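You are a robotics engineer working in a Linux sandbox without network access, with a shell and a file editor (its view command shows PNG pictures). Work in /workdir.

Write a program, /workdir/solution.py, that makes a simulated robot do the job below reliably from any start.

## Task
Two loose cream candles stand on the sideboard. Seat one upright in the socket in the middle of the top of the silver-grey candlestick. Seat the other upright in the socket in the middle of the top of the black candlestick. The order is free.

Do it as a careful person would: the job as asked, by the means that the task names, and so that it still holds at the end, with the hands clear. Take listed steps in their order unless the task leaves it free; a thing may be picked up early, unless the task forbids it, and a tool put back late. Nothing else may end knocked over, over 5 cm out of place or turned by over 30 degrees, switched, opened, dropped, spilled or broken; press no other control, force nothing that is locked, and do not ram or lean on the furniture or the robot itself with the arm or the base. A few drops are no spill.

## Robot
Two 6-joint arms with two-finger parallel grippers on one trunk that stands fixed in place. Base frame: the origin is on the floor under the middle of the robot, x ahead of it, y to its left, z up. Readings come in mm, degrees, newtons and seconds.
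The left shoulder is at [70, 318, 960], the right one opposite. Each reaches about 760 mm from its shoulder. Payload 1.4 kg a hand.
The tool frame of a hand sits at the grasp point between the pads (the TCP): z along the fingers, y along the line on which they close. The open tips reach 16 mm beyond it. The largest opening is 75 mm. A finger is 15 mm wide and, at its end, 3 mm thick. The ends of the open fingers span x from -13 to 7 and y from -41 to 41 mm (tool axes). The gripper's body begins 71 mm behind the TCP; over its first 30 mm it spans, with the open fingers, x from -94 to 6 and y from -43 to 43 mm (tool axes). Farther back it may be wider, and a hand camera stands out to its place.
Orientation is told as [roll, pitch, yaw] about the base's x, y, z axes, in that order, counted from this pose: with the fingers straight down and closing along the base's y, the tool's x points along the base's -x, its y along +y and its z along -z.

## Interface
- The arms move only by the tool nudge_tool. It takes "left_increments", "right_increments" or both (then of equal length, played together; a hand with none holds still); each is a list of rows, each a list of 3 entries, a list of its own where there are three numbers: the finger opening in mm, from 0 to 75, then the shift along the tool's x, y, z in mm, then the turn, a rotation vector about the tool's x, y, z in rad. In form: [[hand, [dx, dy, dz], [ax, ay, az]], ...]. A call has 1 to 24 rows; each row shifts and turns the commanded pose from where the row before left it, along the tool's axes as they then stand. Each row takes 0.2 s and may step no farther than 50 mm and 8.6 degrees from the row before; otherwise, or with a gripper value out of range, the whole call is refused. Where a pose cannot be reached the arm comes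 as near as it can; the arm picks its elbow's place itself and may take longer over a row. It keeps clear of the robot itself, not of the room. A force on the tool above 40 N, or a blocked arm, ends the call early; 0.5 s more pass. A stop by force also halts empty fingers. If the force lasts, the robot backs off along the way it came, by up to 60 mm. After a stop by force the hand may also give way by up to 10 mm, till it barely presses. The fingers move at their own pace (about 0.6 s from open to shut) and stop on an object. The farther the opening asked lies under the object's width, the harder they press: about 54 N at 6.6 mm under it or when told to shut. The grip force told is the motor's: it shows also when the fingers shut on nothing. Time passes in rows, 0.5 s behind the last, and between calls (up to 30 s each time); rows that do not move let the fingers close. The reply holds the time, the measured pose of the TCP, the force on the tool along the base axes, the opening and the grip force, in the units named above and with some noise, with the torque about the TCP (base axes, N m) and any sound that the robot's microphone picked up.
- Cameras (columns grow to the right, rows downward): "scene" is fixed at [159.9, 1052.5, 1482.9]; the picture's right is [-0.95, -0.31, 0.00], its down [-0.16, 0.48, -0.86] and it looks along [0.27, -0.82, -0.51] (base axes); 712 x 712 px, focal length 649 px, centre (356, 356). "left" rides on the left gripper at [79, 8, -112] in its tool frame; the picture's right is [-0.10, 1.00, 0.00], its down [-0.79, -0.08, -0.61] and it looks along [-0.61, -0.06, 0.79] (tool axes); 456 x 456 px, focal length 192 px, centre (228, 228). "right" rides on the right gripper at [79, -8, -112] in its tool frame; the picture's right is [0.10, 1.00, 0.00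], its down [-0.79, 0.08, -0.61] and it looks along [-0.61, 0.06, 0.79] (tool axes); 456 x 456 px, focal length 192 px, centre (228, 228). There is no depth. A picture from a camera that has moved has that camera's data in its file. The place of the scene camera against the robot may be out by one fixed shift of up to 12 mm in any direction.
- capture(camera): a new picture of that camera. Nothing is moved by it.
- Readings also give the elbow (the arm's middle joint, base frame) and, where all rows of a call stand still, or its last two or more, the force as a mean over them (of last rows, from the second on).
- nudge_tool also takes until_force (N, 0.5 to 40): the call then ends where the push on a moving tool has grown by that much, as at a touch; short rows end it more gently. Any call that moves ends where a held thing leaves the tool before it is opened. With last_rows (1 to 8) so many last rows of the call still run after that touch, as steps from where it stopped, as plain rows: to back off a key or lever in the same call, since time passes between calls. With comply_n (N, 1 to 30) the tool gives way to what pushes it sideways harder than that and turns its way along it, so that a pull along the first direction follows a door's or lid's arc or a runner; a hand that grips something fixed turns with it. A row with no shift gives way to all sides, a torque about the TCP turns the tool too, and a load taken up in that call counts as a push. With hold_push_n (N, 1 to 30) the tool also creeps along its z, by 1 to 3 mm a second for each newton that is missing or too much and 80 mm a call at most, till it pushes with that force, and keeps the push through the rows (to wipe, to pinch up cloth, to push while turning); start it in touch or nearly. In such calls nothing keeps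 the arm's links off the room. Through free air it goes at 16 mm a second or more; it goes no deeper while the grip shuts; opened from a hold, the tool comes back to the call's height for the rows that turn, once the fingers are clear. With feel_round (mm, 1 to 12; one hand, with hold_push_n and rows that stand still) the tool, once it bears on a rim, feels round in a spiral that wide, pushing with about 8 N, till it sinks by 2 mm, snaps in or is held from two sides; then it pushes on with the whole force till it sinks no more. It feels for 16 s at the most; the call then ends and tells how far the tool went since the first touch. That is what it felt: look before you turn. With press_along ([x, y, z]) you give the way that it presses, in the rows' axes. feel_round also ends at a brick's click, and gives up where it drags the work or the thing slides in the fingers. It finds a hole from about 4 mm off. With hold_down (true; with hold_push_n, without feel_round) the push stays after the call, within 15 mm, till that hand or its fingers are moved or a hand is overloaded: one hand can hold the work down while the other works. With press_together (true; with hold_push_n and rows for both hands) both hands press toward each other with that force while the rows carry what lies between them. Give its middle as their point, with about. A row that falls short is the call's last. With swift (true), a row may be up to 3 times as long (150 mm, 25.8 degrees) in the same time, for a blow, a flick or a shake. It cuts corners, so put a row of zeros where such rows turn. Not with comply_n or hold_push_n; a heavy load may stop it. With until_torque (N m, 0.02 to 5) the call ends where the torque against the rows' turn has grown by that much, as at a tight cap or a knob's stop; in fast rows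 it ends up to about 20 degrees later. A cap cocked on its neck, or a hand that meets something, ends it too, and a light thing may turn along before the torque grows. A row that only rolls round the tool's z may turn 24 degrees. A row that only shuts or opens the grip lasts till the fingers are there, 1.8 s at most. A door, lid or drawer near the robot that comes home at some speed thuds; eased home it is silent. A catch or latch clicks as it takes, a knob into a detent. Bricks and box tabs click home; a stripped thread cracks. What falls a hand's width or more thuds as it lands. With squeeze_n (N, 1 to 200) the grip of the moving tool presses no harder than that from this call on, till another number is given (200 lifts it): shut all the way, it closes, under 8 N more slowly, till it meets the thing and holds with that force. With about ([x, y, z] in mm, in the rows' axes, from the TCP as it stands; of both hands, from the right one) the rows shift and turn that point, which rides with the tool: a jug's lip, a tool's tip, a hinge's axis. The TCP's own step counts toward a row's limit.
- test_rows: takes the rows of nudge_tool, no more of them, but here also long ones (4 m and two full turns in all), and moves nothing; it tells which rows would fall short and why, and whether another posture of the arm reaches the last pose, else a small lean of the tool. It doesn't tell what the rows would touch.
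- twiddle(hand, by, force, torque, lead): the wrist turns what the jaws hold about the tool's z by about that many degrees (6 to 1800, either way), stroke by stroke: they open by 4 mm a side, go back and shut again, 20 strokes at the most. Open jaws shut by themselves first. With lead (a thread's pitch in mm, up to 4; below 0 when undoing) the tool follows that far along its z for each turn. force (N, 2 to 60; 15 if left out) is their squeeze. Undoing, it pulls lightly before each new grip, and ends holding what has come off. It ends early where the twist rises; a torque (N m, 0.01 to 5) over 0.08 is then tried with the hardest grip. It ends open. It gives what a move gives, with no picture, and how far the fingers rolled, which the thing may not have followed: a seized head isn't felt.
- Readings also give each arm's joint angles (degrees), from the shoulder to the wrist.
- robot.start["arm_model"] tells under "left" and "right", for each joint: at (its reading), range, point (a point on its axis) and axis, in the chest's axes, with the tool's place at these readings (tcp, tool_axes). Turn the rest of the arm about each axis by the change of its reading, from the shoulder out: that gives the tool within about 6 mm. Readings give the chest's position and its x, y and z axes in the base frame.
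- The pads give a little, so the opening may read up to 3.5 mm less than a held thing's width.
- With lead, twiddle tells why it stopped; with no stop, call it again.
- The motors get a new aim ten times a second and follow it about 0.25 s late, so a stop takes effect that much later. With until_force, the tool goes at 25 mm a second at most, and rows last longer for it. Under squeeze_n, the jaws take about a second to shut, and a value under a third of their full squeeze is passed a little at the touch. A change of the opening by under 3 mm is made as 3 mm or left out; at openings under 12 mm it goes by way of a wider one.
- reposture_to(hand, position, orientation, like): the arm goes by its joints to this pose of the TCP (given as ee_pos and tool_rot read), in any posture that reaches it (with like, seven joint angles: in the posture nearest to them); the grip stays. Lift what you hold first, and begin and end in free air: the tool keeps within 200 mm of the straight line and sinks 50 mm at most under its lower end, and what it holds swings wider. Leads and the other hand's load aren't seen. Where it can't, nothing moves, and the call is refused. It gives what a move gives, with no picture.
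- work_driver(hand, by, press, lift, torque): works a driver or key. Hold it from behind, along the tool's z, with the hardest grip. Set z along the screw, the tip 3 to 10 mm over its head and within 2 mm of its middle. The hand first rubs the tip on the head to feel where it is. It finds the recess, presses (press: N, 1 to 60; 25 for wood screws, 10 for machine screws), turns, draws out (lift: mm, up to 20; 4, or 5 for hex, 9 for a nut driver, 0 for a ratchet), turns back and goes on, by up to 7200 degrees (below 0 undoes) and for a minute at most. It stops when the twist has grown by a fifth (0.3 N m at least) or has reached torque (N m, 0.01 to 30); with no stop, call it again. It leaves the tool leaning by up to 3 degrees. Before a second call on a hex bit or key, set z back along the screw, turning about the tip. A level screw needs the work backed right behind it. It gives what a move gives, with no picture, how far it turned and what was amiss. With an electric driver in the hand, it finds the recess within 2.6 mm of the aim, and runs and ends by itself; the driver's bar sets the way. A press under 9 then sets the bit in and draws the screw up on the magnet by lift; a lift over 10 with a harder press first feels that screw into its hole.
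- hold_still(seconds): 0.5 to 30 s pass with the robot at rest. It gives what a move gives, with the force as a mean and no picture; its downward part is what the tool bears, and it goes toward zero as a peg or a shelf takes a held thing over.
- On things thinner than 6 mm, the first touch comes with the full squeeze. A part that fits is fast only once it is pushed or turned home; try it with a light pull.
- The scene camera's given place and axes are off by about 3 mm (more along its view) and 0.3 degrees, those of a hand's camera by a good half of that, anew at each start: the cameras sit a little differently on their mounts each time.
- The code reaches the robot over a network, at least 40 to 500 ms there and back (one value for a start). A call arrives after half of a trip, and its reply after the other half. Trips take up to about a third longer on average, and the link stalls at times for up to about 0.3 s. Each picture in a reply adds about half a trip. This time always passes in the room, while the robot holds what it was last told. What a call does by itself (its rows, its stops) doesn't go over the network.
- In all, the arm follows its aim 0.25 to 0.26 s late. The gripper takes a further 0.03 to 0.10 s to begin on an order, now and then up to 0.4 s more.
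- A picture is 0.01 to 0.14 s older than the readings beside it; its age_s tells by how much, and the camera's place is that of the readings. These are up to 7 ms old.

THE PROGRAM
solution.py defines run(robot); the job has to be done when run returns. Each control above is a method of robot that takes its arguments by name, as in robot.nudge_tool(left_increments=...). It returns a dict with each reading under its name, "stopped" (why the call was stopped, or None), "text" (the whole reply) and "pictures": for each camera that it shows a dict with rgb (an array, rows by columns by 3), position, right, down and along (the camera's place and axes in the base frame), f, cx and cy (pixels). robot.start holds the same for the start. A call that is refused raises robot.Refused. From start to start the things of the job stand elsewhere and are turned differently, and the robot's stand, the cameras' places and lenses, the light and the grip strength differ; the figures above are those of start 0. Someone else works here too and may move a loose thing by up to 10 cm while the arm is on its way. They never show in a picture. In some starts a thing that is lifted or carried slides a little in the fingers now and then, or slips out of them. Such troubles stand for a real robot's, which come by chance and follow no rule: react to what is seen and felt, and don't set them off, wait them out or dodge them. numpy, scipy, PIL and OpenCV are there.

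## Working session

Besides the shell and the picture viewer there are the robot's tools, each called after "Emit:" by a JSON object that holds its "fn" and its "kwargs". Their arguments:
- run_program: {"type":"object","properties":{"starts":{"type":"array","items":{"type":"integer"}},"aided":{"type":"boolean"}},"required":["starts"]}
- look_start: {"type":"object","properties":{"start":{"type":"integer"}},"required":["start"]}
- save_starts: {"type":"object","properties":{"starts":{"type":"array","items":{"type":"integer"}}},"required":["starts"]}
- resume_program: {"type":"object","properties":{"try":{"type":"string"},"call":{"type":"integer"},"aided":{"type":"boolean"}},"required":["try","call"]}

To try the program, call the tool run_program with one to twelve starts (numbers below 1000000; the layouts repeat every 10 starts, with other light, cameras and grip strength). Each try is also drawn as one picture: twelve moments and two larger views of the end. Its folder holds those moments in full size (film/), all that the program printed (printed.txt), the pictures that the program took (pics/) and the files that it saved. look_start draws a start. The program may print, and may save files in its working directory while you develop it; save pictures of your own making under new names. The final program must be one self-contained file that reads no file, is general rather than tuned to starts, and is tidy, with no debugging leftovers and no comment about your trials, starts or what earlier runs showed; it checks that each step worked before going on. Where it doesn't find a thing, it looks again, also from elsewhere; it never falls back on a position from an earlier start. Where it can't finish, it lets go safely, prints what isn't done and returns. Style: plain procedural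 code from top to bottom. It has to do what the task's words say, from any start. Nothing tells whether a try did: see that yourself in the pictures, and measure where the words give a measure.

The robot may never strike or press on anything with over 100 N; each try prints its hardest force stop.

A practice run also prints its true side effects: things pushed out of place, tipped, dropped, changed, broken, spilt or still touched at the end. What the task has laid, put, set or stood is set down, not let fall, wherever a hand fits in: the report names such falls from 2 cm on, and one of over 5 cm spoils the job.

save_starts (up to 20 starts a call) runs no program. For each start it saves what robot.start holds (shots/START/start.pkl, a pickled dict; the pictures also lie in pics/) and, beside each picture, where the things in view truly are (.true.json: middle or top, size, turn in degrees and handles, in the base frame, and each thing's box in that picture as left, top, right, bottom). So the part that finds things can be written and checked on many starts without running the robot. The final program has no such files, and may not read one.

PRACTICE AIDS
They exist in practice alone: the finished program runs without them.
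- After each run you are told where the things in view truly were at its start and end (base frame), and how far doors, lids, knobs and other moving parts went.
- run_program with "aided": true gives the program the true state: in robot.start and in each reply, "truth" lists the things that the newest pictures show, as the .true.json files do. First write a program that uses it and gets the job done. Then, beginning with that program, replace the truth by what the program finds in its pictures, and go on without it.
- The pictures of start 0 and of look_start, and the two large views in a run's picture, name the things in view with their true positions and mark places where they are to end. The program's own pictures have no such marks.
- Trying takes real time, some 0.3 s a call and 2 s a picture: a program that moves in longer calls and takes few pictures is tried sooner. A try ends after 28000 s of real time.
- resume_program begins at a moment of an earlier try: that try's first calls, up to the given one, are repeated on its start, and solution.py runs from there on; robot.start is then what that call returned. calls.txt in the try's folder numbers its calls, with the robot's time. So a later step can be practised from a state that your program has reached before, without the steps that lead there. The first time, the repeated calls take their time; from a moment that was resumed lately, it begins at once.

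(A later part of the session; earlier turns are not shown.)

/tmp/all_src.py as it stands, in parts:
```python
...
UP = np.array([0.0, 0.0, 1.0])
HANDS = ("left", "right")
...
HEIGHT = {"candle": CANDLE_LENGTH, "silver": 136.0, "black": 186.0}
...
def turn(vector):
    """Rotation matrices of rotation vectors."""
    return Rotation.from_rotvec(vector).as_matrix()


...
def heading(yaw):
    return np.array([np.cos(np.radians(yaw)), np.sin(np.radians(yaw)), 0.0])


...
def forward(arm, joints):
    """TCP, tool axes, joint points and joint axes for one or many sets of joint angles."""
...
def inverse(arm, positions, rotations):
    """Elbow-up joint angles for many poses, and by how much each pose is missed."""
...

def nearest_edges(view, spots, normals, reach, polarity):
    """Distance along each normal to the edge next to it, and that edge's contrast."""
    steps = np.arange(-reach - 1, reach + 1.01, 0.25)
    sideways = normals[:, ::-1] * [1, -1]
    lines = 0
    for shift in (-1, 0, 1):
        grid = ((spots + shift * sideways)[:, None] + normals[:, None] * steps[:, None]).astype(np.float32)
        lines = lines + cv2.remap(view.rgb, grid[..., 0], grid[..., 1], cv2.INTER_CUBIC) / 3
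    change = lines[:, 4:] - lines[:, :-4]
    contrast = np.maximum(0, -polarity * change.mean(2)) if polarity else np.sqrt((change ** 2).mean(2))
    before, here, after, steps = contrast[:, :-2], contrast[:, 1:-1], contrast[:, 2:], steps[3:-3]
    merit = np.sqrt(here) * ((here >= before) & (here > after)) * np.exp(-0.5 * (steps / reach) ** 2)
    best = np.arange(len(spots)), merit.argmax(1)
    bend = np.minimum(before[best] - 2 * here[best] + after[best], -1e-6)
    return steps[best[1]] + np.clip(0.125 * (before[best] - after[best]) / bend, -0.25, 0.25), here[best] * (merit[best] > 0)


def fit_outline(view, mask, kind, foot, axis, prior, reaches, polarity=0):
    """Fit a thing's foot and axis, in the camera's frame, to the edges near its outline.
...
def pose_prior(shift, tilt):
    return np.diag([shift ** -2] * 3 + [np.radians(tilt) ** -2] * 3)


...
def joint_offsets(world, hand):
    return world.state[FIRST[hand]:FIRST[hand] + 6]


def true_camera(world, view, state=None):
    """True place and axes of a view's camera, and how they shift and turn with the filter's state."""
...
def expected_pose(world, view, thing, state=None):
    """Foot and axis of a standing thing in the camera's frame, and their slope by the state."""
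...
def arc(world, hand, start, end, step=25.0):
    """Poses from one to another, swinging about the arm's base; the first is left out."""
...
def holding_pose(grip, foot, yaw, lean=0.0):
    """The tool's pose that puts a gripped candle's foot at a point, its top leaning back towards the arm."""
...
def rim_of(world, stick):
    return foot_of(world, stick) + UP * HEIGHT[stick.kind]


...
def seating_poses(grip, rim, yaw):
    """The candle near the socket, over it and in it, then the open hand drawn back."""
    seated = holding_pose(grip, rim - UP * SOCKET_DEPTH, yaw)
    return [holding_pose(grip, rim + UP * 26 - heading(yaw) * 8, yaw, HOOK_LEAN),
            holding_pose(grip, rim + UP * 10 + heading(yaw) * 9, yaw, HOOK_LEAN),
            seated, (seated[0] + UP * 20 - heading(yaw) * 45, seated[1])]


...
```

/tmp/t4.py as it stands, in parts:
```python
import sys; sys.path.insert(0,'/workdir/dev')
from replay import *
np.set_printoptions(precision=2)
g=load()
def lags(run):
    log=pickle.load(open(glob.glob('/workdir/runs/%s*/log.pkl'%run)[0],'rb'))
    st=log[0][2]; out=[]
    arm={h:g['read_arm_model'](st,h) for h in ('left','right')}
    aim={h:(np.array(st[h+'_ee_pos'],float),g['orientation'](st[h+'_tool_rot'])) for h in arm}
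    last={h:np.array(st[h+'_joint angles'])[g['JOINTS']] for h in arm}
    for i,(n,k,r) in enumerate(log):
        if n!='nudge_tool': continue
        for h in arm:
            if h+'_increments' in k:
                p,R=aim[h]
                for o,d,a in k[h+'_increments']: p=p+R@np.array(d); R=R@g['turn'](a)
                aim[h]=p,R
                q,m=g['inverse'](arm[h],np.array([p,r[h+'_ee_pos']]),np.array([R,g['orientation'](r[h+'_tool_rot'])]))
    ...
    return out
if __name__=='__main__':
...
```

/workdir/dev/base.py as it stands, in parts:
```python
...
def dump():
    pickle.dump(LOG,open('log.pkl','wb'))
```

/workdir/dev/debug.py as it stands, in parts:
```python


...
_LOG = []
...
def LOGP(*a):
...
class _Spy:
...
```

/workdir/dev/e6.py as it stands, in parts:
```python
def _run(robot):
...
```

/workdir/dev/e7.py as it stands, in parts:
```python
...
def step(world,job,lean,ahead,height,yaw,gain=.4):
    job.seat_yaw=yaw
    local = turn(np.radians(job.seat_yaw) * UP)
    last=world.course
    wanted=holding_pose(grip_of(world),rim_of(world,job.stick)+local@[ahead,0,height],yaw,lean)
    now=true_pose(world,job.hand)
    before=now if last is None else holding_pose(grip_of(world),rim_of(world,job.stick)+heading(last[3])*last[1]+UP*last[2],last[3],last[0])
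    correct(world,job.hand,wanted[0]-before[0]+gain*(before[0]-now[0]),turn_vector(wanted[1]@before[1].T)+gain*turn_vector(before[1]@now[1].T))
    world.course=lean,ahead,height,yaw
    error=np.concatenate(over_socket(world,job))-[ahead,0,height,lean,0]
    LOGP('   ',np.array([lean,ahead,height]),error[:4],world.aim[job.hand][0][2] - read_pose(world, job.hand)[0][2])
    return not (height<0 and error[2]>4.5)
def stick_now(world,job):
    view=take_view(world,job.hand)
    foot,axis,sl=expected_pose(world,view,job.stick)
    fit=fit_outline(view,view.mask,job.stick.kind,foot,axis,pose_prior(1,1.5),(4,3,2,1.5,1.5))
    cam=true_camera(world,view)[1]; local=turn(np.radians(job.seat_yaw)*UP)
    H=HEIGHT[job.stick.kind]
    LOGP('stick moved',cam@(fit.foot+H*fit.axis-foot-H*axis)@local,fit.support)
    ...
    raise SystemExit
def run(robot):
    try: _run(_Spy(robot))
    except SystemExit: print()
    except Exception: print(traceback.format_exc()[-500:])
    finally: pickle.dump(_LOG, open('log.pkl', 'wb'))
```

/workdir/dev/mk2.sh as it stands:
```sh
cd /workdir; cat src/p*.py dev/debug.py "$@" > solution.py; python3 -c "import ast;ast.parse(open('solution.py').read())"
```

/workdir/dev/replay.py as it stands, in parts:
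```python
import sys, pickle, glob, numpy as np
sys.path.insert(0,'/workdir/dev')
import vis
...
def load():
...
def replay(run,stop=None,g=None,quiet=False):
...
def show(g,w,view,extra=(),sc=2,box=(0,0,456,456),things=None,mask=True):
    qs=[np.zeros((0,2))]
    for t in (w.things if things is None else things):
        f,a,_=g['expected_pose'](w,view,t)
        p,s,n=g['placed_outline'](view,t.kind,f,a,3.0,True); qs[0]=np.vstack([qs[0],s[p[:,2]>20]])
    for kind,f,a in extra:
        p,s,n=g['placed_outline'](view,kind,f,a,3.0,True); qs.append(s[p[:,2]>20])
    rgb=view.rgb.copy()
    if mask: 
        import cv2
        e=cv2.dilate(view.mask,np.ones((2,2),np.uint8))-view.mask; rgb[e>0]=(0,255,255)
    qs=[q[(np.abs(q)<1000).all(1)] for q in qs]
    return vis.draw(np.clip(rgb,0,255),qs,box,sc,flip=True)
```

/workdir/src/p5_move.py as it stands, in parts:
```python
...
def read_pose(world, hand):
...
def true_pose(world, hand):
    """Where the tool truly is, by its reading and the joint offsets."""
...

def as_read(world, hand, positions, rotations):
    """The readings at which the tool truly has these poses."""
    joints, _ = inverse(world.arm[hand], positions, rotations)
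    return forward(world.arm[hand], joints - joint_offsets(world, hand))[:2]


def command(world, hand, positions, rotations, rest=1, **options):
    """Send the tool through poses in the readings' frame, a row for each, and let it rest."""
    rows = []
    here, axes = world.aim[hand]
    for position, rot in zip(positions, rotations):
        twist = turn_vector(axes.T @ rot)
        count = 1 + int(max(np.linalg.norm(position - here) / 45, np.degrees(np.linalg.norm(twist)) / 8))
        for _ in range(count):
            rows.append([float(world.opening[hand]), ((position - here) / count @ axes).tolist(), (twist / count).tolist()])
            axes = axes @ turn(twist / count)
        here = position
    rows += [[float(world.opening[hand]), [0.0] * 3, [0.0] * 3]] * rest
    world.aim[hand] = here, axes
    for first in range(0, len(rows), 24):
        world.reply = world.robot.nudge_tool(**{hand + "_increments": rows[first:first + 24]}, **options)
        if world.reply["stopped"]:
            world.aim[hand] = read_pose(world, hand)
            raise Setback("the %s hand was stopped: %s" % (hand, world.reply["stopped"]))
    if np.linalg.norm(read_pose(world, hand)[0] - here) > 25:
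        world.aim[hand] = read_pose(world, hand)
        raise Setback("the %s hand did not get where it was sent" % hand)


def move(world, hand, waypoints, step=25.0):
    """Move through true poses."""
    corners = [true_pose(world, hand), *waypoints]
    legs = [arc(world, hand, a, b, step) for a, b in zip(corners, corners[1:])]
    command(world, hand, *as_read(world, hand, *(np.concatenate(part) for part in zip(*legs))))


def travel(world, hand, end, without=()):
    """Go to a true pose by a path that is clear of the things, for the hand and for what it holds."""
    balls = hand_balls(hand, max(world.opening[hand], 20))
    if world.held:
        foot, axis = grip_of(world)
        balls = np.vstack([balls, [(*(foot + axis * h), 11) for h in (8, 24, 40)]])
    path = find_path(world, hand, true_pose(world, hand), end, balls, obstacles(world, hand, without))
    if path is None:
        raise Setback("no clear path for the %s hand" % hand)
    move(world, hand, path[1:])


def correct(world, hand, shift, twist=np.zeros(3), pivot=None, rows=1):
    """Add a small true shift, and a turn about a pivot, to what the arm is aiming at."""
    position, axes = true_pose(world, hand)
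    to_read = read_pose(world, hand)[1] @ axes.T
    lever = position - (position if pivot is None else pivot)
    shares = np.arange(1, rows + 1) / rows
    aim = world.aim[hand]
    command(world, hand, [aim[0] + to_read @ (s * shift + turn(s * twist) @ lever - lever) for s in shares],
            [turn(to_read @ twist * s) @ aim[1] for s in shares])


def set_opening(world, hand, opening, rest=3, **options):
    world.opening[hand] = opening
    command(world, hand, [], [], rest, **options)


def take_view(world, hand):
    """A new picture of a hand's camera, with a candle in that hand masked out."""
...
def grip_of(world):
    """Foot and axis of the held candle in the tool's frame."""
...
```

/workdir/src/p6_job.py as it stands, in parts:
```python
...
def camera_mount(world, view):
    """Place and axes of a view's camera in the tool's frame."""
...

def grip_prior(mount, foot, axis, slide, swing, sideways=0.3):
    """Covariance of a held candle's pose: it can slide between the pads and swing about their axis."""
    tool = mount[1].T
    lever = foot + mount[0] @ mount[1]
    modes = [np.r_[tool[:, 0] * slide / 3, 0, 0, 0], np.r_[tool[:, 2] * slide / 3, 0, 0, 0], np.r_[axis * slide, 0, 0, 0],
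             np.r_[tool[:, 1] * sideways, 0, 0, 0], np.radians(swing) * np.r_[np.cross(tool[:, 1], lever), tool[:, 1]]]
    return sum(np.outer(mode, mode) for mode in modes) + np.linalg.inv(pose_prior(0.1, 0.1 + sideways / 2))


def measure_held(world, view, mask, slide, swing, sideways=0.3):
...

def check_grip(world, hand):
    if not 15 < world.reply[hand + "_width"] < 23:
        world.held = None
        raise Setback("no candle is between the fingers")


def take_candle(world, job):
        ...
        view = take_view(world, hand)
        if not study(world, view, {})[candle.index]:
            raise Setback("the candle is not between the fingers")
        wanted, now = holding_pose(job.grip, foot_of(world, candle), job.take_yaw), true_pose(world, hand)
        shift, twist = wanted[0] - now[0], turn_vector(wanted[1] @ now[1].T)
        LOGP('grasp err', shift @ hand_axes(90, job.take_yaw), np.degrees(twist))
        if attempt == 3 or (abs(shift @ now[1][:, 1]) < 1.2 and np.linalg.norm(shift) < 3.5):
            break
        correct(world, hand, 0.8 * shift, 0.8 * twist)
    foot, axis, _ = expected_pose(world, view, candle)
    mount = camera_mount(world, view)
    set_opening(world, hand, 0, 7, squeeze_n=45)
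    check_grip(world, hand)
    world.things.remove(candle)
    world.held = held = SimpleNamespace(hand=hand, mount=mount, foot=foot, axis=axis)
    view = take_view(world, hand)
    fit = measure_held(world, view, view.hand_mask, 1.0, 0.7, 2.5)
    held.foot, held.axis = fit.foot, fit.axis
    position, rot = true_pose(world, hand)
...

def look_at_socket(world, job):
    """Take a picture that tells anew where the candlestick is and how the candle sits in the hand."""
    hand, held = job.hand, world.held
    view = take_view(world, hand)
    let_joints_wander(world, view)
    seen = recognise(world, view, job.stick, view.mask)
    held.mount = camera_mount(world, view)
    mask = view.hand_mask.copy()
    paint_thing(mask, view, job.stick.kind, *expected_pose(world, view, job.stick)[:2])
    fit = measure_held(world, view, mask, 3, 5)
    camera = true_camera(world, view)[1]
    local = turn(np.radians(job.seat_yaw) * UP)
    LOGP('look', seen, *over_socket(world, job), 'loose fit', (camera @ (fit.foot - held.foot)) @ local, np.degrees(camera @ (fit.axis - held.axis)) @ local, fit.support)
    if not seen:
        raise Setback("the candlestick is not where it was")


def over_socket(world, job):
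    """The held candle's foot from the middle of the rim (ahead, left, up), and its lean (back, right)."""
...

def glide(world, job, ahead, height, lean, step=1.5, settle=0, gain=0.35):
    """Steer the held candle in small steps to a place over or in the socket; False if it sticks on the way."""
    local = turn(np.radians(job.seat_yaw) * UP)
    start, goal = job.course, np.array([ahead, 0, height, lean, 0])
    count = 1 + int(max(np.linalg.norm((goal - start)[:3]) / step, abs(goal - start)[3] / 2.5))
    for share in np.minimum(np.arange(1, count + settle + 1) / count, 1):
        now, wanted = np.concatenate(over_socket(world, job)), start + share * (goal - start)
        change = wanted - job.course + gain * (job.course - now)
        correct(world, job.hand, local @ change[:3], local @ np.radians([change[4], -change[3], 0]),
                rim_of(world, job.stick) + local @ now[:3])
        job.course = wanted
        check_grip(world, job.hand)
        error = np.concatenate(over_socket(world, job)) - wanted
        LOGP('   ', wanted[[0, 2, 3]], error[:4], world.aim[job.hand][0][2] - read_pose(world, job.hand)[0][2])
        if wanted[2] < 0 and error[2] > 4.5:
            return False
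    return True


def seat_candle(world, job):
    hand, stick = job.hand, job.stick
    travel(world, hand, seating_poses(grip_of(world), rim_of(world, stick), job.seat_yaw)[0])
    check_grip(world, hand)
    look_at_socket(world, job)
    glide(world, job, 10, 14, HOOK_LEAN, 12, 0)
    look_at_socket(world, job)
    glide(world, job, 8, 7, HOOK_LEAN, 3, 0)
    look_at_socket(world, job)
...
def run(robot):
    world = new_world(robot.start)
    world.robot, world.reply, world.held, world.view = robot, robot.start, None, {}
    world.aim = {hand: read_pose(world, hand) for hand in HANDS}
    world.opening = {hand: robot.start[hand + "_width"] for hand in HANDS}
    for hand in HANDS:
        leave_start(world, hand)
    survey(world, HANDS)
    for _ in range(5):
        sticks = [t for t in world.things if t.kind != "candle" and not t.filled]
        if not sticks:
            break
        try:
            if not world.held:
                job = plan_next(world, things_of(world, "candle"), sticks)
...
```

```bash
cd /workdir && cat > /tmp/t7.py <<'EOF'
import sys; sys.path.insert(0,'/workdir/dev')
from replay import *
np.set_printoptions(precision=2)
def go(run,stop=42):
    g=load(); exec(open('/workdir/dev/e7.py').read().split('def run(')[0],g)
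    tv=g['take_view']; V=[]
    def spy(world,hand):
        v=tv(world,hand); i=g['_mock'].i
        if i>24: V.append((i,v,g['_mock'].log[i-1][2].get('truth'),g['read_pose'](world,hand),g['true_camera'](world,v)))
        return v
    g['take_view']=spy
    g,w,log=replay(run,g=g,stop=stop,quiet=True)
    h=w.held; print(run); ims=[]
    for i,v,tr,rp,(pl,cam,_) in V:
        m=v.hand_mask
        pts,spots,nrm=g['placed_outline'](v,'candle',h.foot,h.axis,1.0)
        off,con=g['nearest_edges'](v,spots,nrm,4,0)
        s=(pts-h.foot)@h.axis; free=g['lookup'](m,spots,1)==0
        def med(k): 
            return np.median(off[k]) if k.sum() else np.nan
        left=nrm[:,0]<0; side=np.abs(nrm[:,0])>.9
        c=min([t for t in tr if t['name']=='candle'],key=lambda t:np.linalg.norm(pl+cam@h.foot-t['centre']))
        print(i,'tilt',c['tilt'],c['centre'],'est',np.degrees(np.arcsin(cam@h.axis))[:2],'top %.2f foot %.2f'%(med((s>74.9)&(np.abs(nrm[:,1])>.9)),med((s<.1)&(np.abs(nrm[:,1])>.9))),
          'width',np.array([med(side&left&(s>a)&(s<b))+med(side&~left&(s>a)&(s<b)) for a,b in ((2,12),(12,24),(45,58),(58,72))]),rp[0])
    return ims
for r in sys.argv[1:]: go(r)
EOF
python3 /tmp/t7.py 010_start47 011_start47 011_start49 011_start45 011_start42 010_start44
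```

```text
diverged at 33 nudge_tool capture
010_start47
26 tilt 0 [619.0, 291.0, 917.0] est [-1.01  0.92] top 0.60 foot -0.96 width [-2.39 -1.83 -1.24 -1.37] [612.7 291.5 927.8]
28 tilt 0 [619.0, 291.0, 917.0] est [-1.76  1.09] top 1.99 foot -3.47 width [-0.84  0.18 -0.13 -0.48] [617.9 290.8 927.9]
30 tilt 0 [619.0, 291.0, 918.0] est [-2.14  1.13] top -0.00 foot -0.14 width [-0.61 -1.95  1.66  0.23] [619.1 290.6 929.4]
32 tilt 1 [616.0, 291.0, 929.0] est [-0.84  1.09] top 0.02 foot 0.00 width [ 0.17 -0.63  1.73  0.21] [616.6 290.9 942.1]
011_start47
26 tilt 0 [619.0, 291.0, 917.0] est [-0.89  0.47] top 0.78 foot -1.93 width [-2.62 -2.59 -1.4  -1.63] [612.7 291.8 927.3]
28 tilt 0 [619.0, 291.0, 917.0] est [-1.55  0.35] top 1.95 foot -3.78 width [-1.26 -0.79 -0.22 -0.4 ] [618.3 289.9 928.1]
30 tilt 1 [619.0, 290.0, 918.0] est [-2.21  0.42] top 0.13 foot -0.11 width [-0.28 -2.23  1.54  0.1 ] [620.4 289.5 930. ]
32 tilt 2 [617.0, 290.0, 929.0] est [-0.89  0.42] top 0.07 foot 0.05 width [ 0.32 -0.19  1.6  -0.13] [618.4 289.8 942.4]
34 tilt 10 [647.0, 374.0, 1066.0] est [-13.39  -1.72] top -0.15 foot 0.77 width [ 0.84  0.66  1.62 -0.21] [ 645.9  377.  1080.8]
38 tilt 27 [651.0, 381.0, 1071.0] est [-30.67  -3.92] top -0.21 foot 0.72 width [ 0.71  0.55 -0.1  -0.21] [ 645.8  382.9 1086.6]
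41 tilt 22 [653.0, 383.0, 1070.0] est [-25.64  -3.63] top -0.30 foot 0.74 width [ 0.73  0.59 -0.15 -0.27] [ 648.1  384.5 1083.9]
011_start49
26 tilt 0 [504.0, 58.0, 917.0] est [0.22 0.47] top 2.07 foot -2.02 width [-0.28 -1.63  2.06  2.4 ] [502.4  63.1 915.5]
28 tilt 0 [504.0, 58.0, 917.0] est [-0.83  0.87] top 0.32 foot -0.28 width [ 0.43 -2.07 -0.05 -0.5 ] [509.2  62.5 917.6]
30 tilt 0 [503.0, 57.0, 918.0] est [-0.86  0.86] top 0.08 foot -0.02 width [ 0.04 -1.81  0.57 -0.32] [509.3  62.5 917.5]
32 tilt 1 [500.0, 59.0, 931.0] est [0.27 0.21] top 0.11 foot 0.21 width [ 0.53  0.51  0.72 -0.14] [506.3  63.8 931.1]
34 tilt 13 [517.0, 289.0, 1073.0] est [-13.89   0.36] top 0.12 foot 0.68 width [ 0.56  0.6  -0.31  1.86] [ 522.1  291.4 1071.5]
38 tilt 34 [517.0, 290.0, 1064.0] est [-34.87  -2.31] top -0.05 foot 0.42 width [ 0.33  0.37 -1.32 -0.5 ] [ 523.2  290.7 1059.6]
41 tilt 29 [520.0, 288.0, 1060.0] est [-30.05  -1.32] top -0.08 foot 0.38 width [ 0.39  0.44 -0.07 -0.53] [ 526.   290.2 1055.8]
011_start45
25 tilt 0 [414.0, 108.0, 917.0] est [1.09 0.3 ] top -0.76 foot 0.11 width [-5.09 -2.8   1.25 -0.63] [383.2 124.7 971.7]
27 tilt 0 [414.0, 108.0, 917.0] est [1.27 0.18] top -0.82 foot 1.32 width [-0.44 -0.56  0.24  1.67] [412.9 108.9 927.2]
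29 tilt 1 [415.0, 108.0, 918.0] est [1.19 0.25] top 0.04 foot -0.00 width [ 0.06  0.13 -0.25 -0.25] [413.1 108.3 926.6]
31 tilt 1 [412.0, 110.0, 934.0] est [ 2.07 -0.22] top 0.06 foot 0.08 width [-0.54  0.23 -0.29 -0.15] [410.8 109.7 943.8]
33 tilt 16 [597.0, 35.0, 1083.0] est [-13.41   6.72] top 0.03 foot 1.04 width [ 0.3   0.35 -0.52 -0.22] [ 594.2   37.2 1093.3]
37 tilt 35 [603.0, 33.0, 1056.0] est [-31.88  11.42] top 0.02 foot -0.95 width [ 0.1   0.08 -0.54 -0.18] [ 597.6   36.6 1065. ]
40 tilt 30 [607.0, 32.0, 1050.0] est [-27.09  10.51] top 0.03 foot -0.26 width [ 0.24  0.15 -0.61 -0.26] [ 601.9   35.8 1060.2]
011_start42
25 tilt 0 [458.0, 177.0, 917.0] est [-0.13 -0.23] top -0.69 foot -0.60 width [2.15 4.31 2.42 1.61] [426.5 194.  959.1]
27 tilt 0 [458.0, 177.0, 917.0] est [-0.28 -0.25] top 0.36 foot -0.54 width [-1.38 -0.82 -0.24 -0.49] [460.9 181.2 914.2]
29 tilt 0 [458.0, 177.0, 917.0] est [-0.07 -0.26] top -3.18 foot 3.40 width [ 0.26  1.52 -0.03 -0.4 ] [461.3 179.5 911.3]
31 tilt 0 [458.0, 177.0, 917.0] est [ 0.4 -0.3] top 0.30 foot 0.02 width [-0.01  0.15  0.06 -0.24] [460.4 177.1 909.3]
33 tilt 0 [458.0, 176.0, 918.0] est [ 0.39 -0.31] top -0.09 foot -0.14 width [ 0.05 -0.18 -3.77  0.5 ] [460.3 176.9 909.1]
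35 tilt 1 [455.0, 177.0, 934.0] est [ 1.24 -0.58] top 0.01 foot 0.13 width [-0.07 -0.2  -4.29  0.68] [457.8 178.5 925.3]
37 tilt 14 [436.0, 87.0, 1122.0] est [-12.22   6.7 ] top -0.32 foot 0.20 width [-1.   -0.16  0.33  0.1 ] [ 442.9   91.4 1112.1]
41 tilt 31 [444.0, 83.0, 1119.0] est [-26.68  14.29] top -0.37 foot 0.49 width [0.27 0.19 0.08 0.07] [ 452.9   85.7 1106.6]
diverged at 35 nudge_tool capture
010_start44
26 tilt 0 [448.0, 78.0, 917.0] est [0.61 1.44] top 2.42 foot -2.23 width [-1.3  -1.   -1.71 -1.95] [444.4  77.5 927.8]
28 tilt 0 [448.0, 78.0, 917.0] est [0.45 0.72] top 0.01 foot 0.62 width [ 0.37  0.6  -0.02 -0.33] [448.8  83.3 930.7]
30 tilt 0 [448.0, 78.0, 917.0] est [0.37 0.73] top 0.23 foot 0.19 width [ 0.58  0.52 -0.13 -0.29] [448.6  83.7 930.7]
32 tilt 0 [448.0, 78.0, 918.0] est [0.29 0.71] top 0.10 foot 0.14 width [ 0.6   0.48 -0.41  0.2 ] [448.1  84.1 930.8]
34 tilt 1 [446.0, 76.0, 928.0] est [1.35 1.6 ] top 0.10 foot 0.24 width [ 0.27  0.06 -0.36  0.17] [447.   81.9 942.5]
```

```bash
cd /workdir && cat > /tmp/t5.py <<'EOF'
import sys; sys.path.insert(0,'/tmp')
from t4 import *
for run,a,b in (('011_start47',34,92),('011_start45',34,67)):
  for i,h,l,d,q,e in lags(run):
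    if a<i<b: print(i,'q',q[1:4].round(),' '.join('%5.2f/%5.2f |'%(d[j],l[j]) for j in range(6)))
EOF
python3 /tmp/t5.py
```

```text
35 q [ 20. 101. -30.] -0.25/-0.31 | -4.60/-0.73 | 23.82/ 0.30 | -39.46/-0.84 | -0.08/-0.06 | -0.31/-0.06 |
36 q [ 20. 101. -28.] -0.36/-0.24 | -0.19/-0.75 | -0.27/-0.90 |  1.98/ 0.09 | -0.14/ 0.06 |  0.05/-0.16 |
37 q [ 20.  98. -25.]  0.05/-0.26 |  0.07/-0.26 | -2.51/-1.12 |  3.64/ 1.00 |  0.17/-0.01 | -0.08/-0.12 |
39 q [ 20.  95. -19.] -0.13/-0.11 |  0.04/ 0.50 | -3.50/-0.49 |  5.85/ 0.16 | -0.08/ 0.12 | -0.16/ 0.00 |
40 q [ 21.  92. -15.]  0.08/-0.14 |  0.99/ 0.75 | -2.21/-0.98 |  4.01/ 0.60 |  0.32/-0.13 |  0.04/ 0.00 |
42 q [ 22.  90. -10.]  0.05/-0.15 |  1.05/ 0.91 | -2.62/-1.24 |  4.52/ 0.71 |  0.09/-0.33 |  0.03/ 0.00 |
43 q [23. 87. -6.] -0.14/ 0.01 |  1.24/ 0.86 | -3.09/-1.20 |  4.68/ 0.65 | -0.49/ 0.01 | -0.06/ 0.09 |
44 q [24. 84. -1.]  0.14/-0.06 |  1.07/ 0.79 | -3.09/-1.01 |  4.64/ 0.55 |  0.07/-0.03 |  0.05/ 0.11 |
45 q [25. 80.  4.] -0.01/-0.04 |  0.99/ 0.75 | -3.37/-0.75 |  4.70/ 0.60 | -0.08/ 0.04 |  0.04/ 0.12 |
46 q [27. 76.  9.] -0.00/-0.02 |  1.38/ 0.74 | -3.93/-0.39 |  4.97/ 0.50 |  0.11/-0.04 |  0.14/ 0.04 |
48 q [27. 75. 10.]  0.03/-0.01 |  0.27/ 0.56 | -1.44/-0.57 |  1.77/ 0.26 | -0.06/ 0.02 | -0.03/ 0.15 |
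49 q [27. 73. 13.]  0.01/ 0.01 |  0.23/ 0.43 | -2.27/-0.08 |  2.04/-0.30 |  0.01/-0.00 |  0.00/ 0.25 |
50 q [ 21. 100. -30.]  3.15/ 0.01 | -6.48/-0.91 | 27.67/ 0.29 | -42.38/-0.77 | 10.55/ 0.00 |  0.37/-0.22 |
51 q [ 20. 100. -28.] -0.25/-0.22 | -0.52/-0.90 | -0.18/-0.87 |  1.71/ 0.54 | -1.14/-0.33 |  0.07/-0.08 |
52 q [ 20.  97. -23.] -0.51/-0.28 |  0.06/-0.49 | -3.09/-0.39 |  5.29/-0.03 | -1.59/-0.33 |  0.06/ 0.18 |
54 q [ 20.  95. -19.] -0.66/-0.16 | -0.02/ 0.26 | -2.02/-0.93 |  3.93/ 0.52 | -1.84/-0.01 |  0.09/ 0.34 |
55 q [ 21.  92. -14.] -0.38/-0.20 |  0.74/ 0.68 | -3.31/-0.55 |  5.17/ 0.01 | -1.18/-0.17 |  0.33/ 0.14 |
57 q [22. 89. -9.] -0.39/-0.24 |  1.05/ 0.91 | -2.50/-0.85 |  4.36/ 0.02 | -1.17/-0.40 | -0.04/ 0.04 |
58 q [23. 86. -5.] -0.37/-0.27 |  1.32/ 0.84 | -2.96/-0.91 |  4.05/ 0.41 | -1.55/-0.31 | -0.05/-0.20 |
59 q [24. 84. -1.] -0.41/-0.24 |  0.85/ 1.03 | -2.55/-1.29 |  4.40/ 0.61 | -1.34/-0.28 | -0.32/-0.36 |
60 q [26. 80.  4.] -0.24/-0.33 |  1.31/ 0.82 | -3.88/-0.80 |  5.15/ 0.39 | -1.00/-0.54 | -0.67/-0.28 |
61 q [27. 76.  9.] -0.45/-0.23 |  1.30/ 0.92 | -3.66/-0.81 |  4.58/ 0.68 | -1.61/-0.22 | -0.54/-0.34 |
62 q [29. 71. 14.] -0.33/-0.14 |  2.10/ 1.01 | -5.07/-0.60 |  5.50/ 0.58 | -1.23/-0.01 | -0.67/-0.35 |
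64 q [30. 69. 17.]  0.00/-0.10 |  0.53/ 0.75 | -1.99/-0.68 |  2.37/ 0.01 |  0.03/ 0.01 | -0.02/-0.33 |
65 q [30. 67. 18.]  0.07/-0.12 |  0.22/ 0.79 | -2.09/-0.84 |  1.45/ 0.22 |  0.08/-0.03 | -0.09/-0.22 |
66 q [ 21. 105. -40.]  3.54/ 0.22 | -9.18/-0.38 | 38.03/ 0.46 | -58.01/-1.03 | 12.39/ 0.36 |  0.82/-0.16 |
67 q [ 21. 105. -39.] -0.00/ 0.05 | -0.05/-0.63 |  0.05/-0.43 |  1.36/ 0.36 | -0.38/-0.05 | -0.00/ 0.17 |
68 q [ 21. 103. -34.] -0.23/-0.19 | -0.02/-0.60 | -1.71/-0.85 |  4.66/ 0.46 | -1.07/-0.28 |  0.25/ 0.43 |
70 q [ 21. 101. -29.] -0.46/-0.23 |  0.06/-0.55 | -2.57/-0.59 |  5.12/ 0.01 | -1.23/-0.40 |  0.61/ 0.29 |
71 q [ 21.  98. -24.] -0.31/-0.38 | -0.03/-0.17 | -2.35/-0.52 |  4.52/-0.16 | -1.10/-0.63 |  0.22/ 0.30 |
73 q [ 21.  96. -20.] -0.68/-0.19 |  0.03/ 0.39 | -1.96/-0.92 |  3.85/ 0.39 | -1.67/-0.32 |  0.23/ 0.16 |
74 q [ 21.  94. -16.] -0.26/-0.27 |  0.42/ 0.78 | -2.81/-0.70 |  4.72/ 0.31 | -0.84/-0.60 | -0.04/ 0.11 |
75 q [ 22.  91. -11.] -0.30/-0.33 |  0.78/ 0.77 | -2.27/-0.92 |  4.62/ 0.33 | -1.36/-0.46 | -0.10/ 0.01 |
76 q [23. 88. -6.] -0.46/-0.21 |  0.76/ 0.78 | -3.05/-0.78 |  4.91/ 0.22 | -1.22/-0.32 | -0.11/-0.18 |
77 q [23. 85. -1.] -0.32/-0.14 |  0.73/ 0.95 | -3.05/-0.82 |  4.71/ 0.31 | -1.12/-0.18 | -0.49/-0.13 |
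78 q [25. 81.  3.] -0.07/-0.29 |  1.68/ 0.86 | -4.26/-0.57 |  4.88/ 0.52 | -0.47/-0.60 | -0.37/-0.19 |
80 q [25. 80.  5.] -0.09/-0.21 |  0.19/ 0.76 | -1.40/-0.83 |  1.72/ 0.38 | -0.18/-0.47 | -0.01/-0.09 |
81 q [25. 77.  7.] -0.06/-0.15 |  0.25/ 0.63 | -2.17/-0.51 |  1.84/ 0.10 | -0.46/-0.05 | -0.01/ 0.03 |
82 q [ 21. 101. -30.]  3.34/ 0.23 | -4.50/-0.60 | 23.19/ 0.07 | -37.32/-0.66 | 11.69/ 0.62 |  0.68/-0.05 |
83 q [ 21. 100. -28.] -0.06/ 0.05 | -0.25/-0.57 | -0.53/-0.94 |  2.67/-0.24 | -0.14/-0.07 |  0.23/ 0.08 |
84 q [ 21.  97. -24.] -0.21/-0.28 | -0.03/-0.08 | -2.72/-0.74 |  3.99/ 0.15 | -1.11/-0.70 |  0.18/ 0.24 |
86 q [ 21.  95. -19.] -0.73/-0.17 |  0.10/ 0.56 | -2.63/-0.68 |  4.76/ 0.07 | -2.42/-0.13 |  0.23/ 0.20 |
87 q [ 21.  93. -15.] -0.54/-0.11 |  0.66/ 1.02 | -2.20/-1.17 |  4.08/ 0.49 | -1.53/-0.06 |  0.04/ 0.18 |
89 q [ 23.  89. -10.] -0.27/-0.25 |  1.41/ 0.80 | -3.09/-0.99 |  4.80/ 0.31 | -1.15/-0.28 |  0.00/ 0.05 |
90 q [23. 87. -6.] -0.41/-0.28 |  0.72/ 1.08 | -2.47/-1.41 |  4.17/ 0.68 | -1.29/-0.43 | -0.06/-0.19 |
91 q [25. 84. -1.] -0.40/-0.27 |  1.19/ 0.90 | -3.36/-1.19 |  4.77/ 0.72 | -1.44/-0.40 | -0.31/-0.35 |
35 q [ 25. 107. -52.]  0.11/ 0.27 |  0.58/ 0.59 | -0.03/-0.32 |  0.92/-0.03 | -0.24/ 0.34 |  0.10/-0.01 |
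36 q [ 25. 106. -47.] -0.24/ 0.08 | -0.02/ 0.14 | -0.70/-1.00 |  4.58/ 0.06 | -0.91/ 0.06 |  0.60/ 0.02 |
38 q [ 25. 104. -43.] -0.24/-0.15 | -0.06/-0.47 | -1.72/-0.94 |  4.37/ 0.37 | -1.18/-0.10 |  0.19/ 0.31 |
39 q [ 25. 102. -38.] -0.56/-0.11 | -0.29/-0.79 | -1.95/-0.76 |  4.77/ 0.26 | -1.10/-0.35 |  0.47/ 0.31 |
41 q [ 24. 101. -34.] -0.45/-0.09 | -0.39/-0.82 | -1.72/-0.83 |  4.21/ 0.47 | -1.42/-0.30 |  0.56/ 0.10 |
42 q [ 24.  99. -30.] -0.44/-0.03 | -0.30/-0.81 | -1.81/-0.91 |  4.30/ 0.69 | -1.42/-0.14 |  0.12/ 0.08 |
43 q [ 24.  97. -25.] -0.30/-0.06 | -0.45/-0.63 | -1.94/-0.88 |  4.91/ 0.45 | -1.17/-0.11 |  0.05/ 0.03 |
44 q [ 24.  94. -20.] -0.34/-0.06 | -0.04/-0.61 | -2.45/-0.65 |  4.94/ 0.22 | -1.01/-0.20 | -0.02/-0.07 |
45 q [ 24.  92. -16.] -0.33/-0.05 |  0.02/-0.46 | -2.10/-0.93 |  3.87/ 1.04 | -1.08/-0.24 | -0.28/-0.04 |
46 q [ 24.  89. -10.] -0.30/-0.03 |  0.06/ 0.38 | -3.70/-0.61 |  5.67/ 0.62 | -1.26/-0.07 | -0.17/-0.18 |
48 q [24. 87. -8.]  0.03/-0.05 |  0.23/ 0.62 | -1.97/-0.79 |  1.95/ 0.36 |  0.03/-0.05 |  0.00/-0.33 |
49 q [ 23. 103. -44.]  3.31/ 0.32 | -0.46/ 0.70 | 16.70/ 0.24 | -35.62/-0.76 | 11.90/ 0.35 | -0.87/-0.11 |
50 q [ 24. 103. -42.] -0.04/ 0.19 |  0.76/ 0.60 |  0.03/-0.71 |  1.89/ 0.36 | -0.68/-0.04 |  0.29/ 0.07 |
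51 q [ 24. 101. -37.] -0.27/-0.06 | -0.02/ 0.51 | -1.85/-0.78 |  4.92/ 0.05 | -1.41/-0.21 |  0.23/ 0.35 |
53 q [ 24. 100. -33.] -0.47/-0.14 | -0.03/ 0.43 | -1.76/-0.95 |  4.37/ 0.12 | -1.53/-0.27 |  0.68/ 0.20 |
54 q [ 24.  97. -29.] -0.53/-0.15 |  0.06/ 0.45 | -2.26/-0.84 |  4.00/ 0.55 | -1.62/-0.20 |  0.32/ 0.14 |
56 q [ 24.  95. -24.] -0.58/-0.07 |  0.07/ 0.56 | -2.21/-0.80 |  4.78/ 0.42 | -1.57/-0.10 |  0.28/-0.04 |
57 q [ 25.  93. -19.] -0.44/-0.06 |  0.19/ 0.67 | -2.36/-0.72 |  4.68/ 0.30 | -1.61/ 0.14 | -0.10/-0.06 |
58 q [ 25.  91. -15.] -0.36/-0.08 |  0.18/ 0.76 | -2.00/-1.00 |  4.14/ 0.77 | -1.04/-0.08 | -0.07/-0.22 |
59 q [ 25.  88. -11.] -0.28/-0.18 |  0.31/ 0.82 | -2.44/-1.13 |  4.51/ 1.13 | -0.91/-0.51 | -0.44/-0.17 |
60 q [26. 84. -5.] -0.56/-0.01 |  0.96/ 0.53 | -4.08/-0.14 |  5.94/ 0.33 | -1.95/-0.03 | -0.55/-0.08 |
61 q [27. 81. -1.] -0.15/-0.13 |  0.94/ 0.92 | -2.89/-1.01 |  3.74/ 1.62 | -0.74/-0.42 | -0.51/-0.06 |
62 q [29. 76.  5.] -0.39/-0.03 |  2.14/ 0.83 | -5.43/-0.60 |  6.24/ 1.25 | -1.44/-0.20 | -0.47/-0.18 |
63 q [31. 71. 11.] -0.17/-0.06 |  2.14/ 0.98 | -4.67/-1.06 |  5.17/ 1.68 | -0.86/-0.35 | -0.71/-0.19 |
64 q [34. 65. 17.] -0.18/-0.06 |  2.83/ 0.69 | -5.91/-0.61 |  6.14/ 1.18 | -0.94/-0.40 | -0.64/-0.34 |
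65 q [37. 60. 22.] -0.24/ 0.02 |  2.51/ 0.78 | -5.36/-0.71 |  5.44/ 1.13 | -1.17/-0.13 | -1.06/-0.19 |
66 q [37. 60. 22.]  0.00/ 0.04 | -0.03/ 0.65 |  0.20/ 0.18 | -0.18/ 0.32 |  0.00/-0.12 |  0.00/-0.16 |
```

```bash
cd /workdir && python3 - <<'EOF'
p='/workdir/src/p5_move.py'; s=open(p).read()
a=s.index('def as_read('); b=s.index('def command(')
s=s[:a]+s[b:]
a=s.index('def move('); b=s.index('def travel(')
s=s[:a]+'''def drive(world, hand, positions, rotations, learning=0.4):
    """Move through true poses.  Each joint is led by what its friction takes, which is learnt on the way."""
    arm, lead = world.arm[hand], world.lead[hand]
    position, rot = true_pose(world, hand)
    joints = inverse(arm, np.vstack([position, positions]), np.concatenate([[rot], rotations]))[0]
    forwards = np.clip(0.5 + np.diff(joints, axis=0) / np.radians(0.1), 0, 1)
    joints[1:] += forwards * lead[1] + (1 - forwards) * lead[0]
    tcp, axes = forward(arm, joints - joint_offsets(world, hand))[:2]
    reading = read_pose(world, hand)
    command(world, hand, reading[0] + tcp[1:] - tcp[0], axes[1:] @ axes[0].T @ reading[1])
    position, rot = true_pose(world, hand)
    wanted, reached = inverse(arm, np.array([positions[-1], position]), np.array([rotations[-1], rot]))[0]
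    lead += learning * np.array([1 - forwards[-1], forwards[-1]]) * np.clip(wanted - reached, -0.01, 0.01)


def move(world, hand, waypoints, step=25.0):
    """Move through true poses, on arcs about the arm's base."""
    corners = [true_pose(world, hand), *waypoints]
    legs = [arc(world, hand, a, b, step) for a, b in zip(corners, corners[1:])]
    drive(world, hand, *(np.concatenate(part) for part in zip(*legs)))


'''+s[b:]
a=s.index('def correct('); b=s.index('def set_opening(')
s=s[:a]+s[b:]
open(p,'w').write(s)

p='/workdir/src/p6_job.py'; s=open(p).read()
a=s.index('def grip_prior('); b=s.index('def check_grip(')
s=s[:a]+'''def measure_held(world, view, mask, along, across, swing):
    """Fit the held candle; it may have slid along its axis, shifted across it and swung about the pads' axis."""
    held = world.held
    pads = held.mount[1][1]
    lever = held.foot + held.mount[0] @ held.mount[1]
    modes = [np.r_[held.axis * along, 0, 0, 0], np.radians(swing) * np.r_[np.cross(pads, lever), pads],
             np.radians(across) * np.r_[0, 0, 0, np.cross(pads, held.axis)]]
    cov = sum(np.outer(mode, mode) for mode in modes) + np.linalg.inv(pose_prior(across, 0.1))
    return fit_outline(view, mask, "candle", held.foot, held.axis, np.linalg.inv(cov), (4, 3, 2, 1.5, 1.5))


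'''+s[b:]
s=s.replace("        correct(world, hand, 0.8 * shift, 0.8 * twist)\n","        move(world, hand, [wanted])\n")
a=s.index('    foot, axis, _ = expected_pose(world, view, candle)\n    mount'); b=s.index('def look_at_socket(')
s=s[:a]+'''    set_opening(world, hand, 0, 7, squeeze_n=50)
    check_grip(world, hand)
    view = take_view(world, hand)
    foot, axis, _ = expected_pose(world, view, candle)
    world.things.remove(candle)
    world.held = held = SimpleNamespace(hand=hand, mount=camera_mount(world, view), foot=foot, axis=axis)
    fit = measure_held(world, view, view.hand_mask, 0.1, 2.0, 0.5)
    LOGP('closed', fit.foot - held.foot, np.degrees(fit.axis - held.axis), fit.support)
    held.foot, held.axis = fit.foot, fit.axis
    position, rot = true_pose(world, hand)
    move(world, hand, [(position + UP * 20, rot)], 8.0)
    check_grip(world, hand)
    view = take_view(world, hand)
    fit = measure_held(world, view, view.hand_mask, 1.0, 0.15, 1.0)
    LOGP('lifted', *grip_of(world), fit.foot - held.foot, np.degrees(fit.axis - held.axis), fit.support)
    held.foot, held.axis = fit.foot, fit.axis


'''+s[b:]
s=s.replace("fit = measure_held(world, view, mask, 3, 5)","fit = measure_held(world, view, mask, 3, 0.3, 5)")
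a=s.index('def glide('); b=s.index('def seat_candle(')
s=s[:a]+'''def steer(world, job, ahead, height, lean, learning=0.4):
    """Bring the held candle's foot to a place over or in the socket; tell by how much it is off."""
    foot = rim_of(world, job.stick) + heading(job.seat_yaw) * ahead + UP * height
    position, rot = holding_pose(grip_of(world), foot, job.seat_yaw, lean)
    drive(world, job.hand, position[None], rot[None], learning)
    check_grip(world, job.hand)
    error = np.concatenate(over_socket(world, job)) - [ahead, 0, height, lean, 0]
    LOGP('   ', np.array([ahead, height, lean]), error[:4], np.degrees(world.lead[job.hand])[:, 1:4].ravel())
    return error[:3]


'''+s[b:]
s=s.replace('''    for hand in HANDS:
        leave_start''','''    world.lead = {hand: np.radians([[-0.2, -0.6, -0.7, -0.6, -0.3, -0.2], [0.2, 0.6, 0.3, 0.4, 0.3, 0.2]]) for hand in HANDS}
    for hand in HANDS:
        leave_start''')
open(p,'w').write(s)
EOF
cat > dev/e7.py <<'EOF'
TAIL=[(-1.5,-3.5,10),(-1,-4.7,7.5),(-.5,-6.5,5),(0,-9,2.5),(0,-12,0),(0,-15.5,0)]
STRAT={
 'A':[(8,16,20),(7,10,20),None,(6,6,20),(5,3,20),(3,1.5,20),(1,.5,20),(-1,-.5,18),(-2,-1.5,15),(-2,-2.5,12.5)]+TAIL,
 'B':[(8,16,15),(7,10,15),None,(6,6,15),(5,3,15),(4,.5,15),(2,-.5,15),(0,-1.5,15),(-2,-2.5,14),(-2,-3,12)]+TAIL,
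 'C':[(3,16,14),(2.5,10,14),None,(2.5,6,14),(2.5,3,14),(2,.5,14),(.5,-1.5,14),(-1,-3,13)]+TAIL,
}
def stick_now(world,job):
    view=take_view(world,job.hand)
    foot,axis,sl=expected_pose(world,view,job.stick)
    fit=fit_outline(view,view.mask,job.stick.kind,foot,axis,pose_prior(1,1.5),(4,3,2,1.5,1.5))
    cam=true_camera(world,view)[1]; local=turn(np.radians(job.seat_yaw)*UP)
    H=HEIGHT[job.stick.kind]
    LOGP('stick moved',cam@(fit.foot+H*fit.axis-foot-H*axis)@local,fit.support)
def seat_candle(world,job):
    hand,stick=job.hand,job.stick
    order=list('ABC'*2); k=int(world.robot.start['left_ee_pos'][0]*10)%3; order=order[k:]+order[:k]
    travel(world,hand,seating_poses(grip_of(world),rim_of(world,stick),job.seat_yaw)[0])
    look_at_socket(world,job)
    for n,name in enumerate(order):
        path=STRAT[name]
        move(world,hand,[holding_pose(grip_of(world),rim_of(world,stick)+UP*22+heading(job.seat_yaw)*path[0][0],job.seat_yaw,path[0][2])],10)
        ok=True
        for j,p in enumerate(path):
            if p is None: look_at_socket(world,job); continue
            e=steer(world,job,*p,learning=.4*(p[1]>2))
            if j==0: look_at_socket(world,job)
            if p[1]<0 and e[2]>5: ok=False; break
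        stick_now(world,job)
        LOGP('RES',name,stick.kind,ok,over_socket(world,job)[0])
        print(name+'-+'[ok],end=' ')
        position,rot=true_pose(world,hand)
        move(world,hand,[(position+UP*(18-over_socket(world,job)[0][2]),rot)],6)
    raise SystemExit
def run(robot):
    try: _run(_Spy(robot))
    except SystemExit: print()
    except Exception: print(traceback.format_exc()[-500:])
    finally: pickle.dump(_LOG, open('log.pkl', 'wb'))
EOF
sh dev/mk2.sh dev/e7.py
```

```text
(no output)
```

Emit:
{"fn": "run_program", "kwargs": {"starts": [41,42,45,47,50], "aided": true}}

```text
start 41: the program ran to its end; ended at 170 s after 147 calls; force stops 0; side effects: candle is still touched; picture: runs/012_start41/film.png
truly, at the start (base frame, mm): candle middle [500.0, 86.0, 917.0], turned -108.0 degrees; candlestick middle [399.0, 141.0, 948.0], turned 63.0 degrees; candle middle [405.0, 18.0, 917.0], turned 63.0 degrees; candlestick middle [566.0, -164.0, 973.0], turned -140.0 degrees; potted orchid middle [462.0, -426.0, 1053.0], turned -90.0 degrees; sideboard top drawer middle [513.0, -250.0, 651.0], slid to 0.0 (shut 0.0, open 300.0); candlestick middle [520.0, -650.0, 938.0], turned -90.0 degrees; candle middle [520.0, -650.0, 1017.0], turned -90.0 degrees
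truly, at the end (base frame, mm): candle middle [500.0, 86.0, 917.0], turned -108.0 degrees; candlestick middle [399.0, 141.0, 948.0], turned 63.0 degrees; candle middle [566.0, -164.0, 1122.0], turned 35.0 degrees; candlestick middle [566.0, -164.0, 973.0], turned -140.0 degrees; potted orchid middle [462.0, -426.0, 1053.0], turned -90.0 degrees
truly, parts that move: sideboard top drawer slides from 0 (shut) to 300 (open) mm: 0 at the start, 0 to 0 on the way, 0 at the end
A+ B+ C+ A+ B+ C+

start 42: the program ran to its end; ended at 206 s after 145 calls; force stops 0; side effects: candle is still touched; picture: runs/012_start42/film.png
truly, at the start (base frame, mm): candle middle [443.0, 335.0, 917.0], turned 113.0 degrees; candlestick middle [552.0, 185.0, 948.0], turned -166.0 degrees; candle middle [458.0, 177.0, 917.0], turned -99.0 degrees; candlestick middle [455.0, 79.0, 973.0], turned 100.0 degrees; potted orchid middle [561.0, -295.0, 1053.0], turned -90.0 degrees; sideboard top drawer middle [513.0, -200.0, 651.0], slid to 0.0 (shut 0.0, open 300.0); round ornament middle [550.0, 750.0, 965.0], turned -90.0 degrees; candlestick middle [520.0, -600.0, 938.0], turned -90.0 degrees; candle middle [520.0, -600.0, 1017.0], turned -90.0 degrees
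truly, at the end (base frame, mm): candle middle [443.0, 335.0, 917.0], turned 113.0 degrees; candlestick middle [552.0, 185.0, 948.0], turned -166.0 degrees; candle middle [456.0, 78.0, 1122.0], turned -109.0 degrees; candlestick middle [455.0, 79.0, 973.0], turned 100.0 degrees; potted orchid middle [561.0, -295.0, 1053.0], turned -90.0 degrees; candle middle [520.0, -600.0, 1017.0], turned -90.0 degrees
truly, parts that move: sideboard top drawer slides from 0 (shut) to 300 (open) mm: 0 at the start, 0 to 0 on the way, 0 at the end
C- A+ B+ C- A+ B+

start 45: the program ran to its end; ended at 171 s after 150 calls; force stops 0; side effects: candle is still touched; picture: runs/012_start45/film.png
truly, at the start (base frame, mm): candle middle [414.0, 108.0, 917.0], turned -14.0 degrees; candlestick middle [617.0, 29.0, 948.0], turned 177.0 degrees; candle middle [355.0, -163.0, 917.0], turned 145.0 degrees; candlestick middle [536.0, -126.0, 973.0], turned -124.0 degrees; potted orchid middle [511.0, -514.0, 1053.0], turned -90.0 degrees; candle middle [470.0, -700.0, 1017.0], turned -90.0 degrees; candlestick middle [470.0, -700.0, 938.0], turned -90.0 degrees; round ornament middle [500.0, 650.0, 965.0], turned -90.0 degrees
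truly, at the end (base frame, mm): candle middle [615.0, 30.0, 1070.0], turned -7.0 degrees; candlestick middle [616.0, 29.0, 948.0], turned 177.0 degrees; candle middle [355.0, -163.0, 917.0], turned 145.0 degrees; candlestick middle [536.0, -126.0, 973.0], turned -124.0 degrees; potted orchid middle [511.0, -514.0, 1053.0], turned -90.0 degrees
C+ A+ B+ C+ A+ B+

start 47: the program ran to its end; ended at 206 s after 149 calls; force stops 0; side effects: candle is still touched; picture: runs/012_start47/film.png
truly, at the start (base frame, mm): candle middle [619.0, 291.0, 917.0], turned -53.0 degrees; candlestick middle [664.0, 382.0, 948.0], turned -39.0 degrees; candle middle [549.0, 28.0, 917.0], turned 89.0 degrees; candlestick middle [635.0, -39.0, 973.0], turned -72.0 degrees; potted orchid middle [611.0, -333.0, 1053.0], turned -90.0 degrees; sideboard top drawer middle [563.0, -300.0, 651.0], slid to 0.0 (shut 0.0, open 300.0)
truly, at the end (base frame, mm): candle middle [663.0, 382.0, 1069.0], turned -49.0 degrees; candlestick middle [663.0, 381.0, 948.0], turned -39.0 degrees; candle middle [549.0, 28.0, 917.0], turned 89.0 degrees; candlestick middle [635.0, -39.0, 973.0], turned -72.0 degrees; round ornament middle [600.0, 650.0, 965.0], turned -90.0 degrees; potted orchid middle [611.0, -333.0, 1053.0], turned -90.0 degrees
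truly, parts that move: sideboard top drawer slides from 0 (shut) to 300 (open) mm: 0 at the start, 0 to 0 on the way, 0 at the end
C+ A+ B+ C+ A+ B+

start 50: the program ran to its end; ended at 179 s after 148 calls; force stops 0; side effects: candle is still touched; picture: runs/012_start50/film.png
truly, at the start (base frame, mm): candle middle [441.0, 383.0, 917.0], turned -172.0 degrees; candlestick middle [561.0, 437.0, 948.0], turned -1.0 degrees; candle middle [559.0, 186.0, 917.0], turned -32.0 degrees; candlestick middle [452.0, 77.0, 973.0], turned 82.0 degrees; potted orchid middle [561.0, -270.0, 1053.0], turned -90.0 degrees; sideboard top drawer middle [513.0, -250.0, 651.0], slid to 0.0 (shut 0.0, open 300.0); round ornament middle [550.0, 700.0, 965.0], turned -90.0 degrees; candlestick middle [520.0, -650.0, 938.0], turned -90.0 degrees; candle middle [520.0, -650.0, 1017.0], turned -90.0 degrees
truly, at the end (base frame, mm): candle middle [441.0, 383.0, 917.0], turned -172.0 degrees; candlestick middle [561.0, 437.0, 948.0], turned -1.0 degrees; candle middle [452.0, 78.0, 1122.0], turned -52.0 degrees; candlestick middle [452.0, 77.0, 973.0], turned 82.0 degrees; potted orchid middle [561.0, -270.0, 1053.0], turned -90.0 degrees; candle middle [520.0, -650.0, 1017.0], turned -90.0 degrees
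truly, parts that move: sideboard top drawer slides from 0 (shut) to 300 (open) mm: 0 at the start, 0 to 0 on the way, 0 at the end
B+ C+ A+ B+ C+ A+
```

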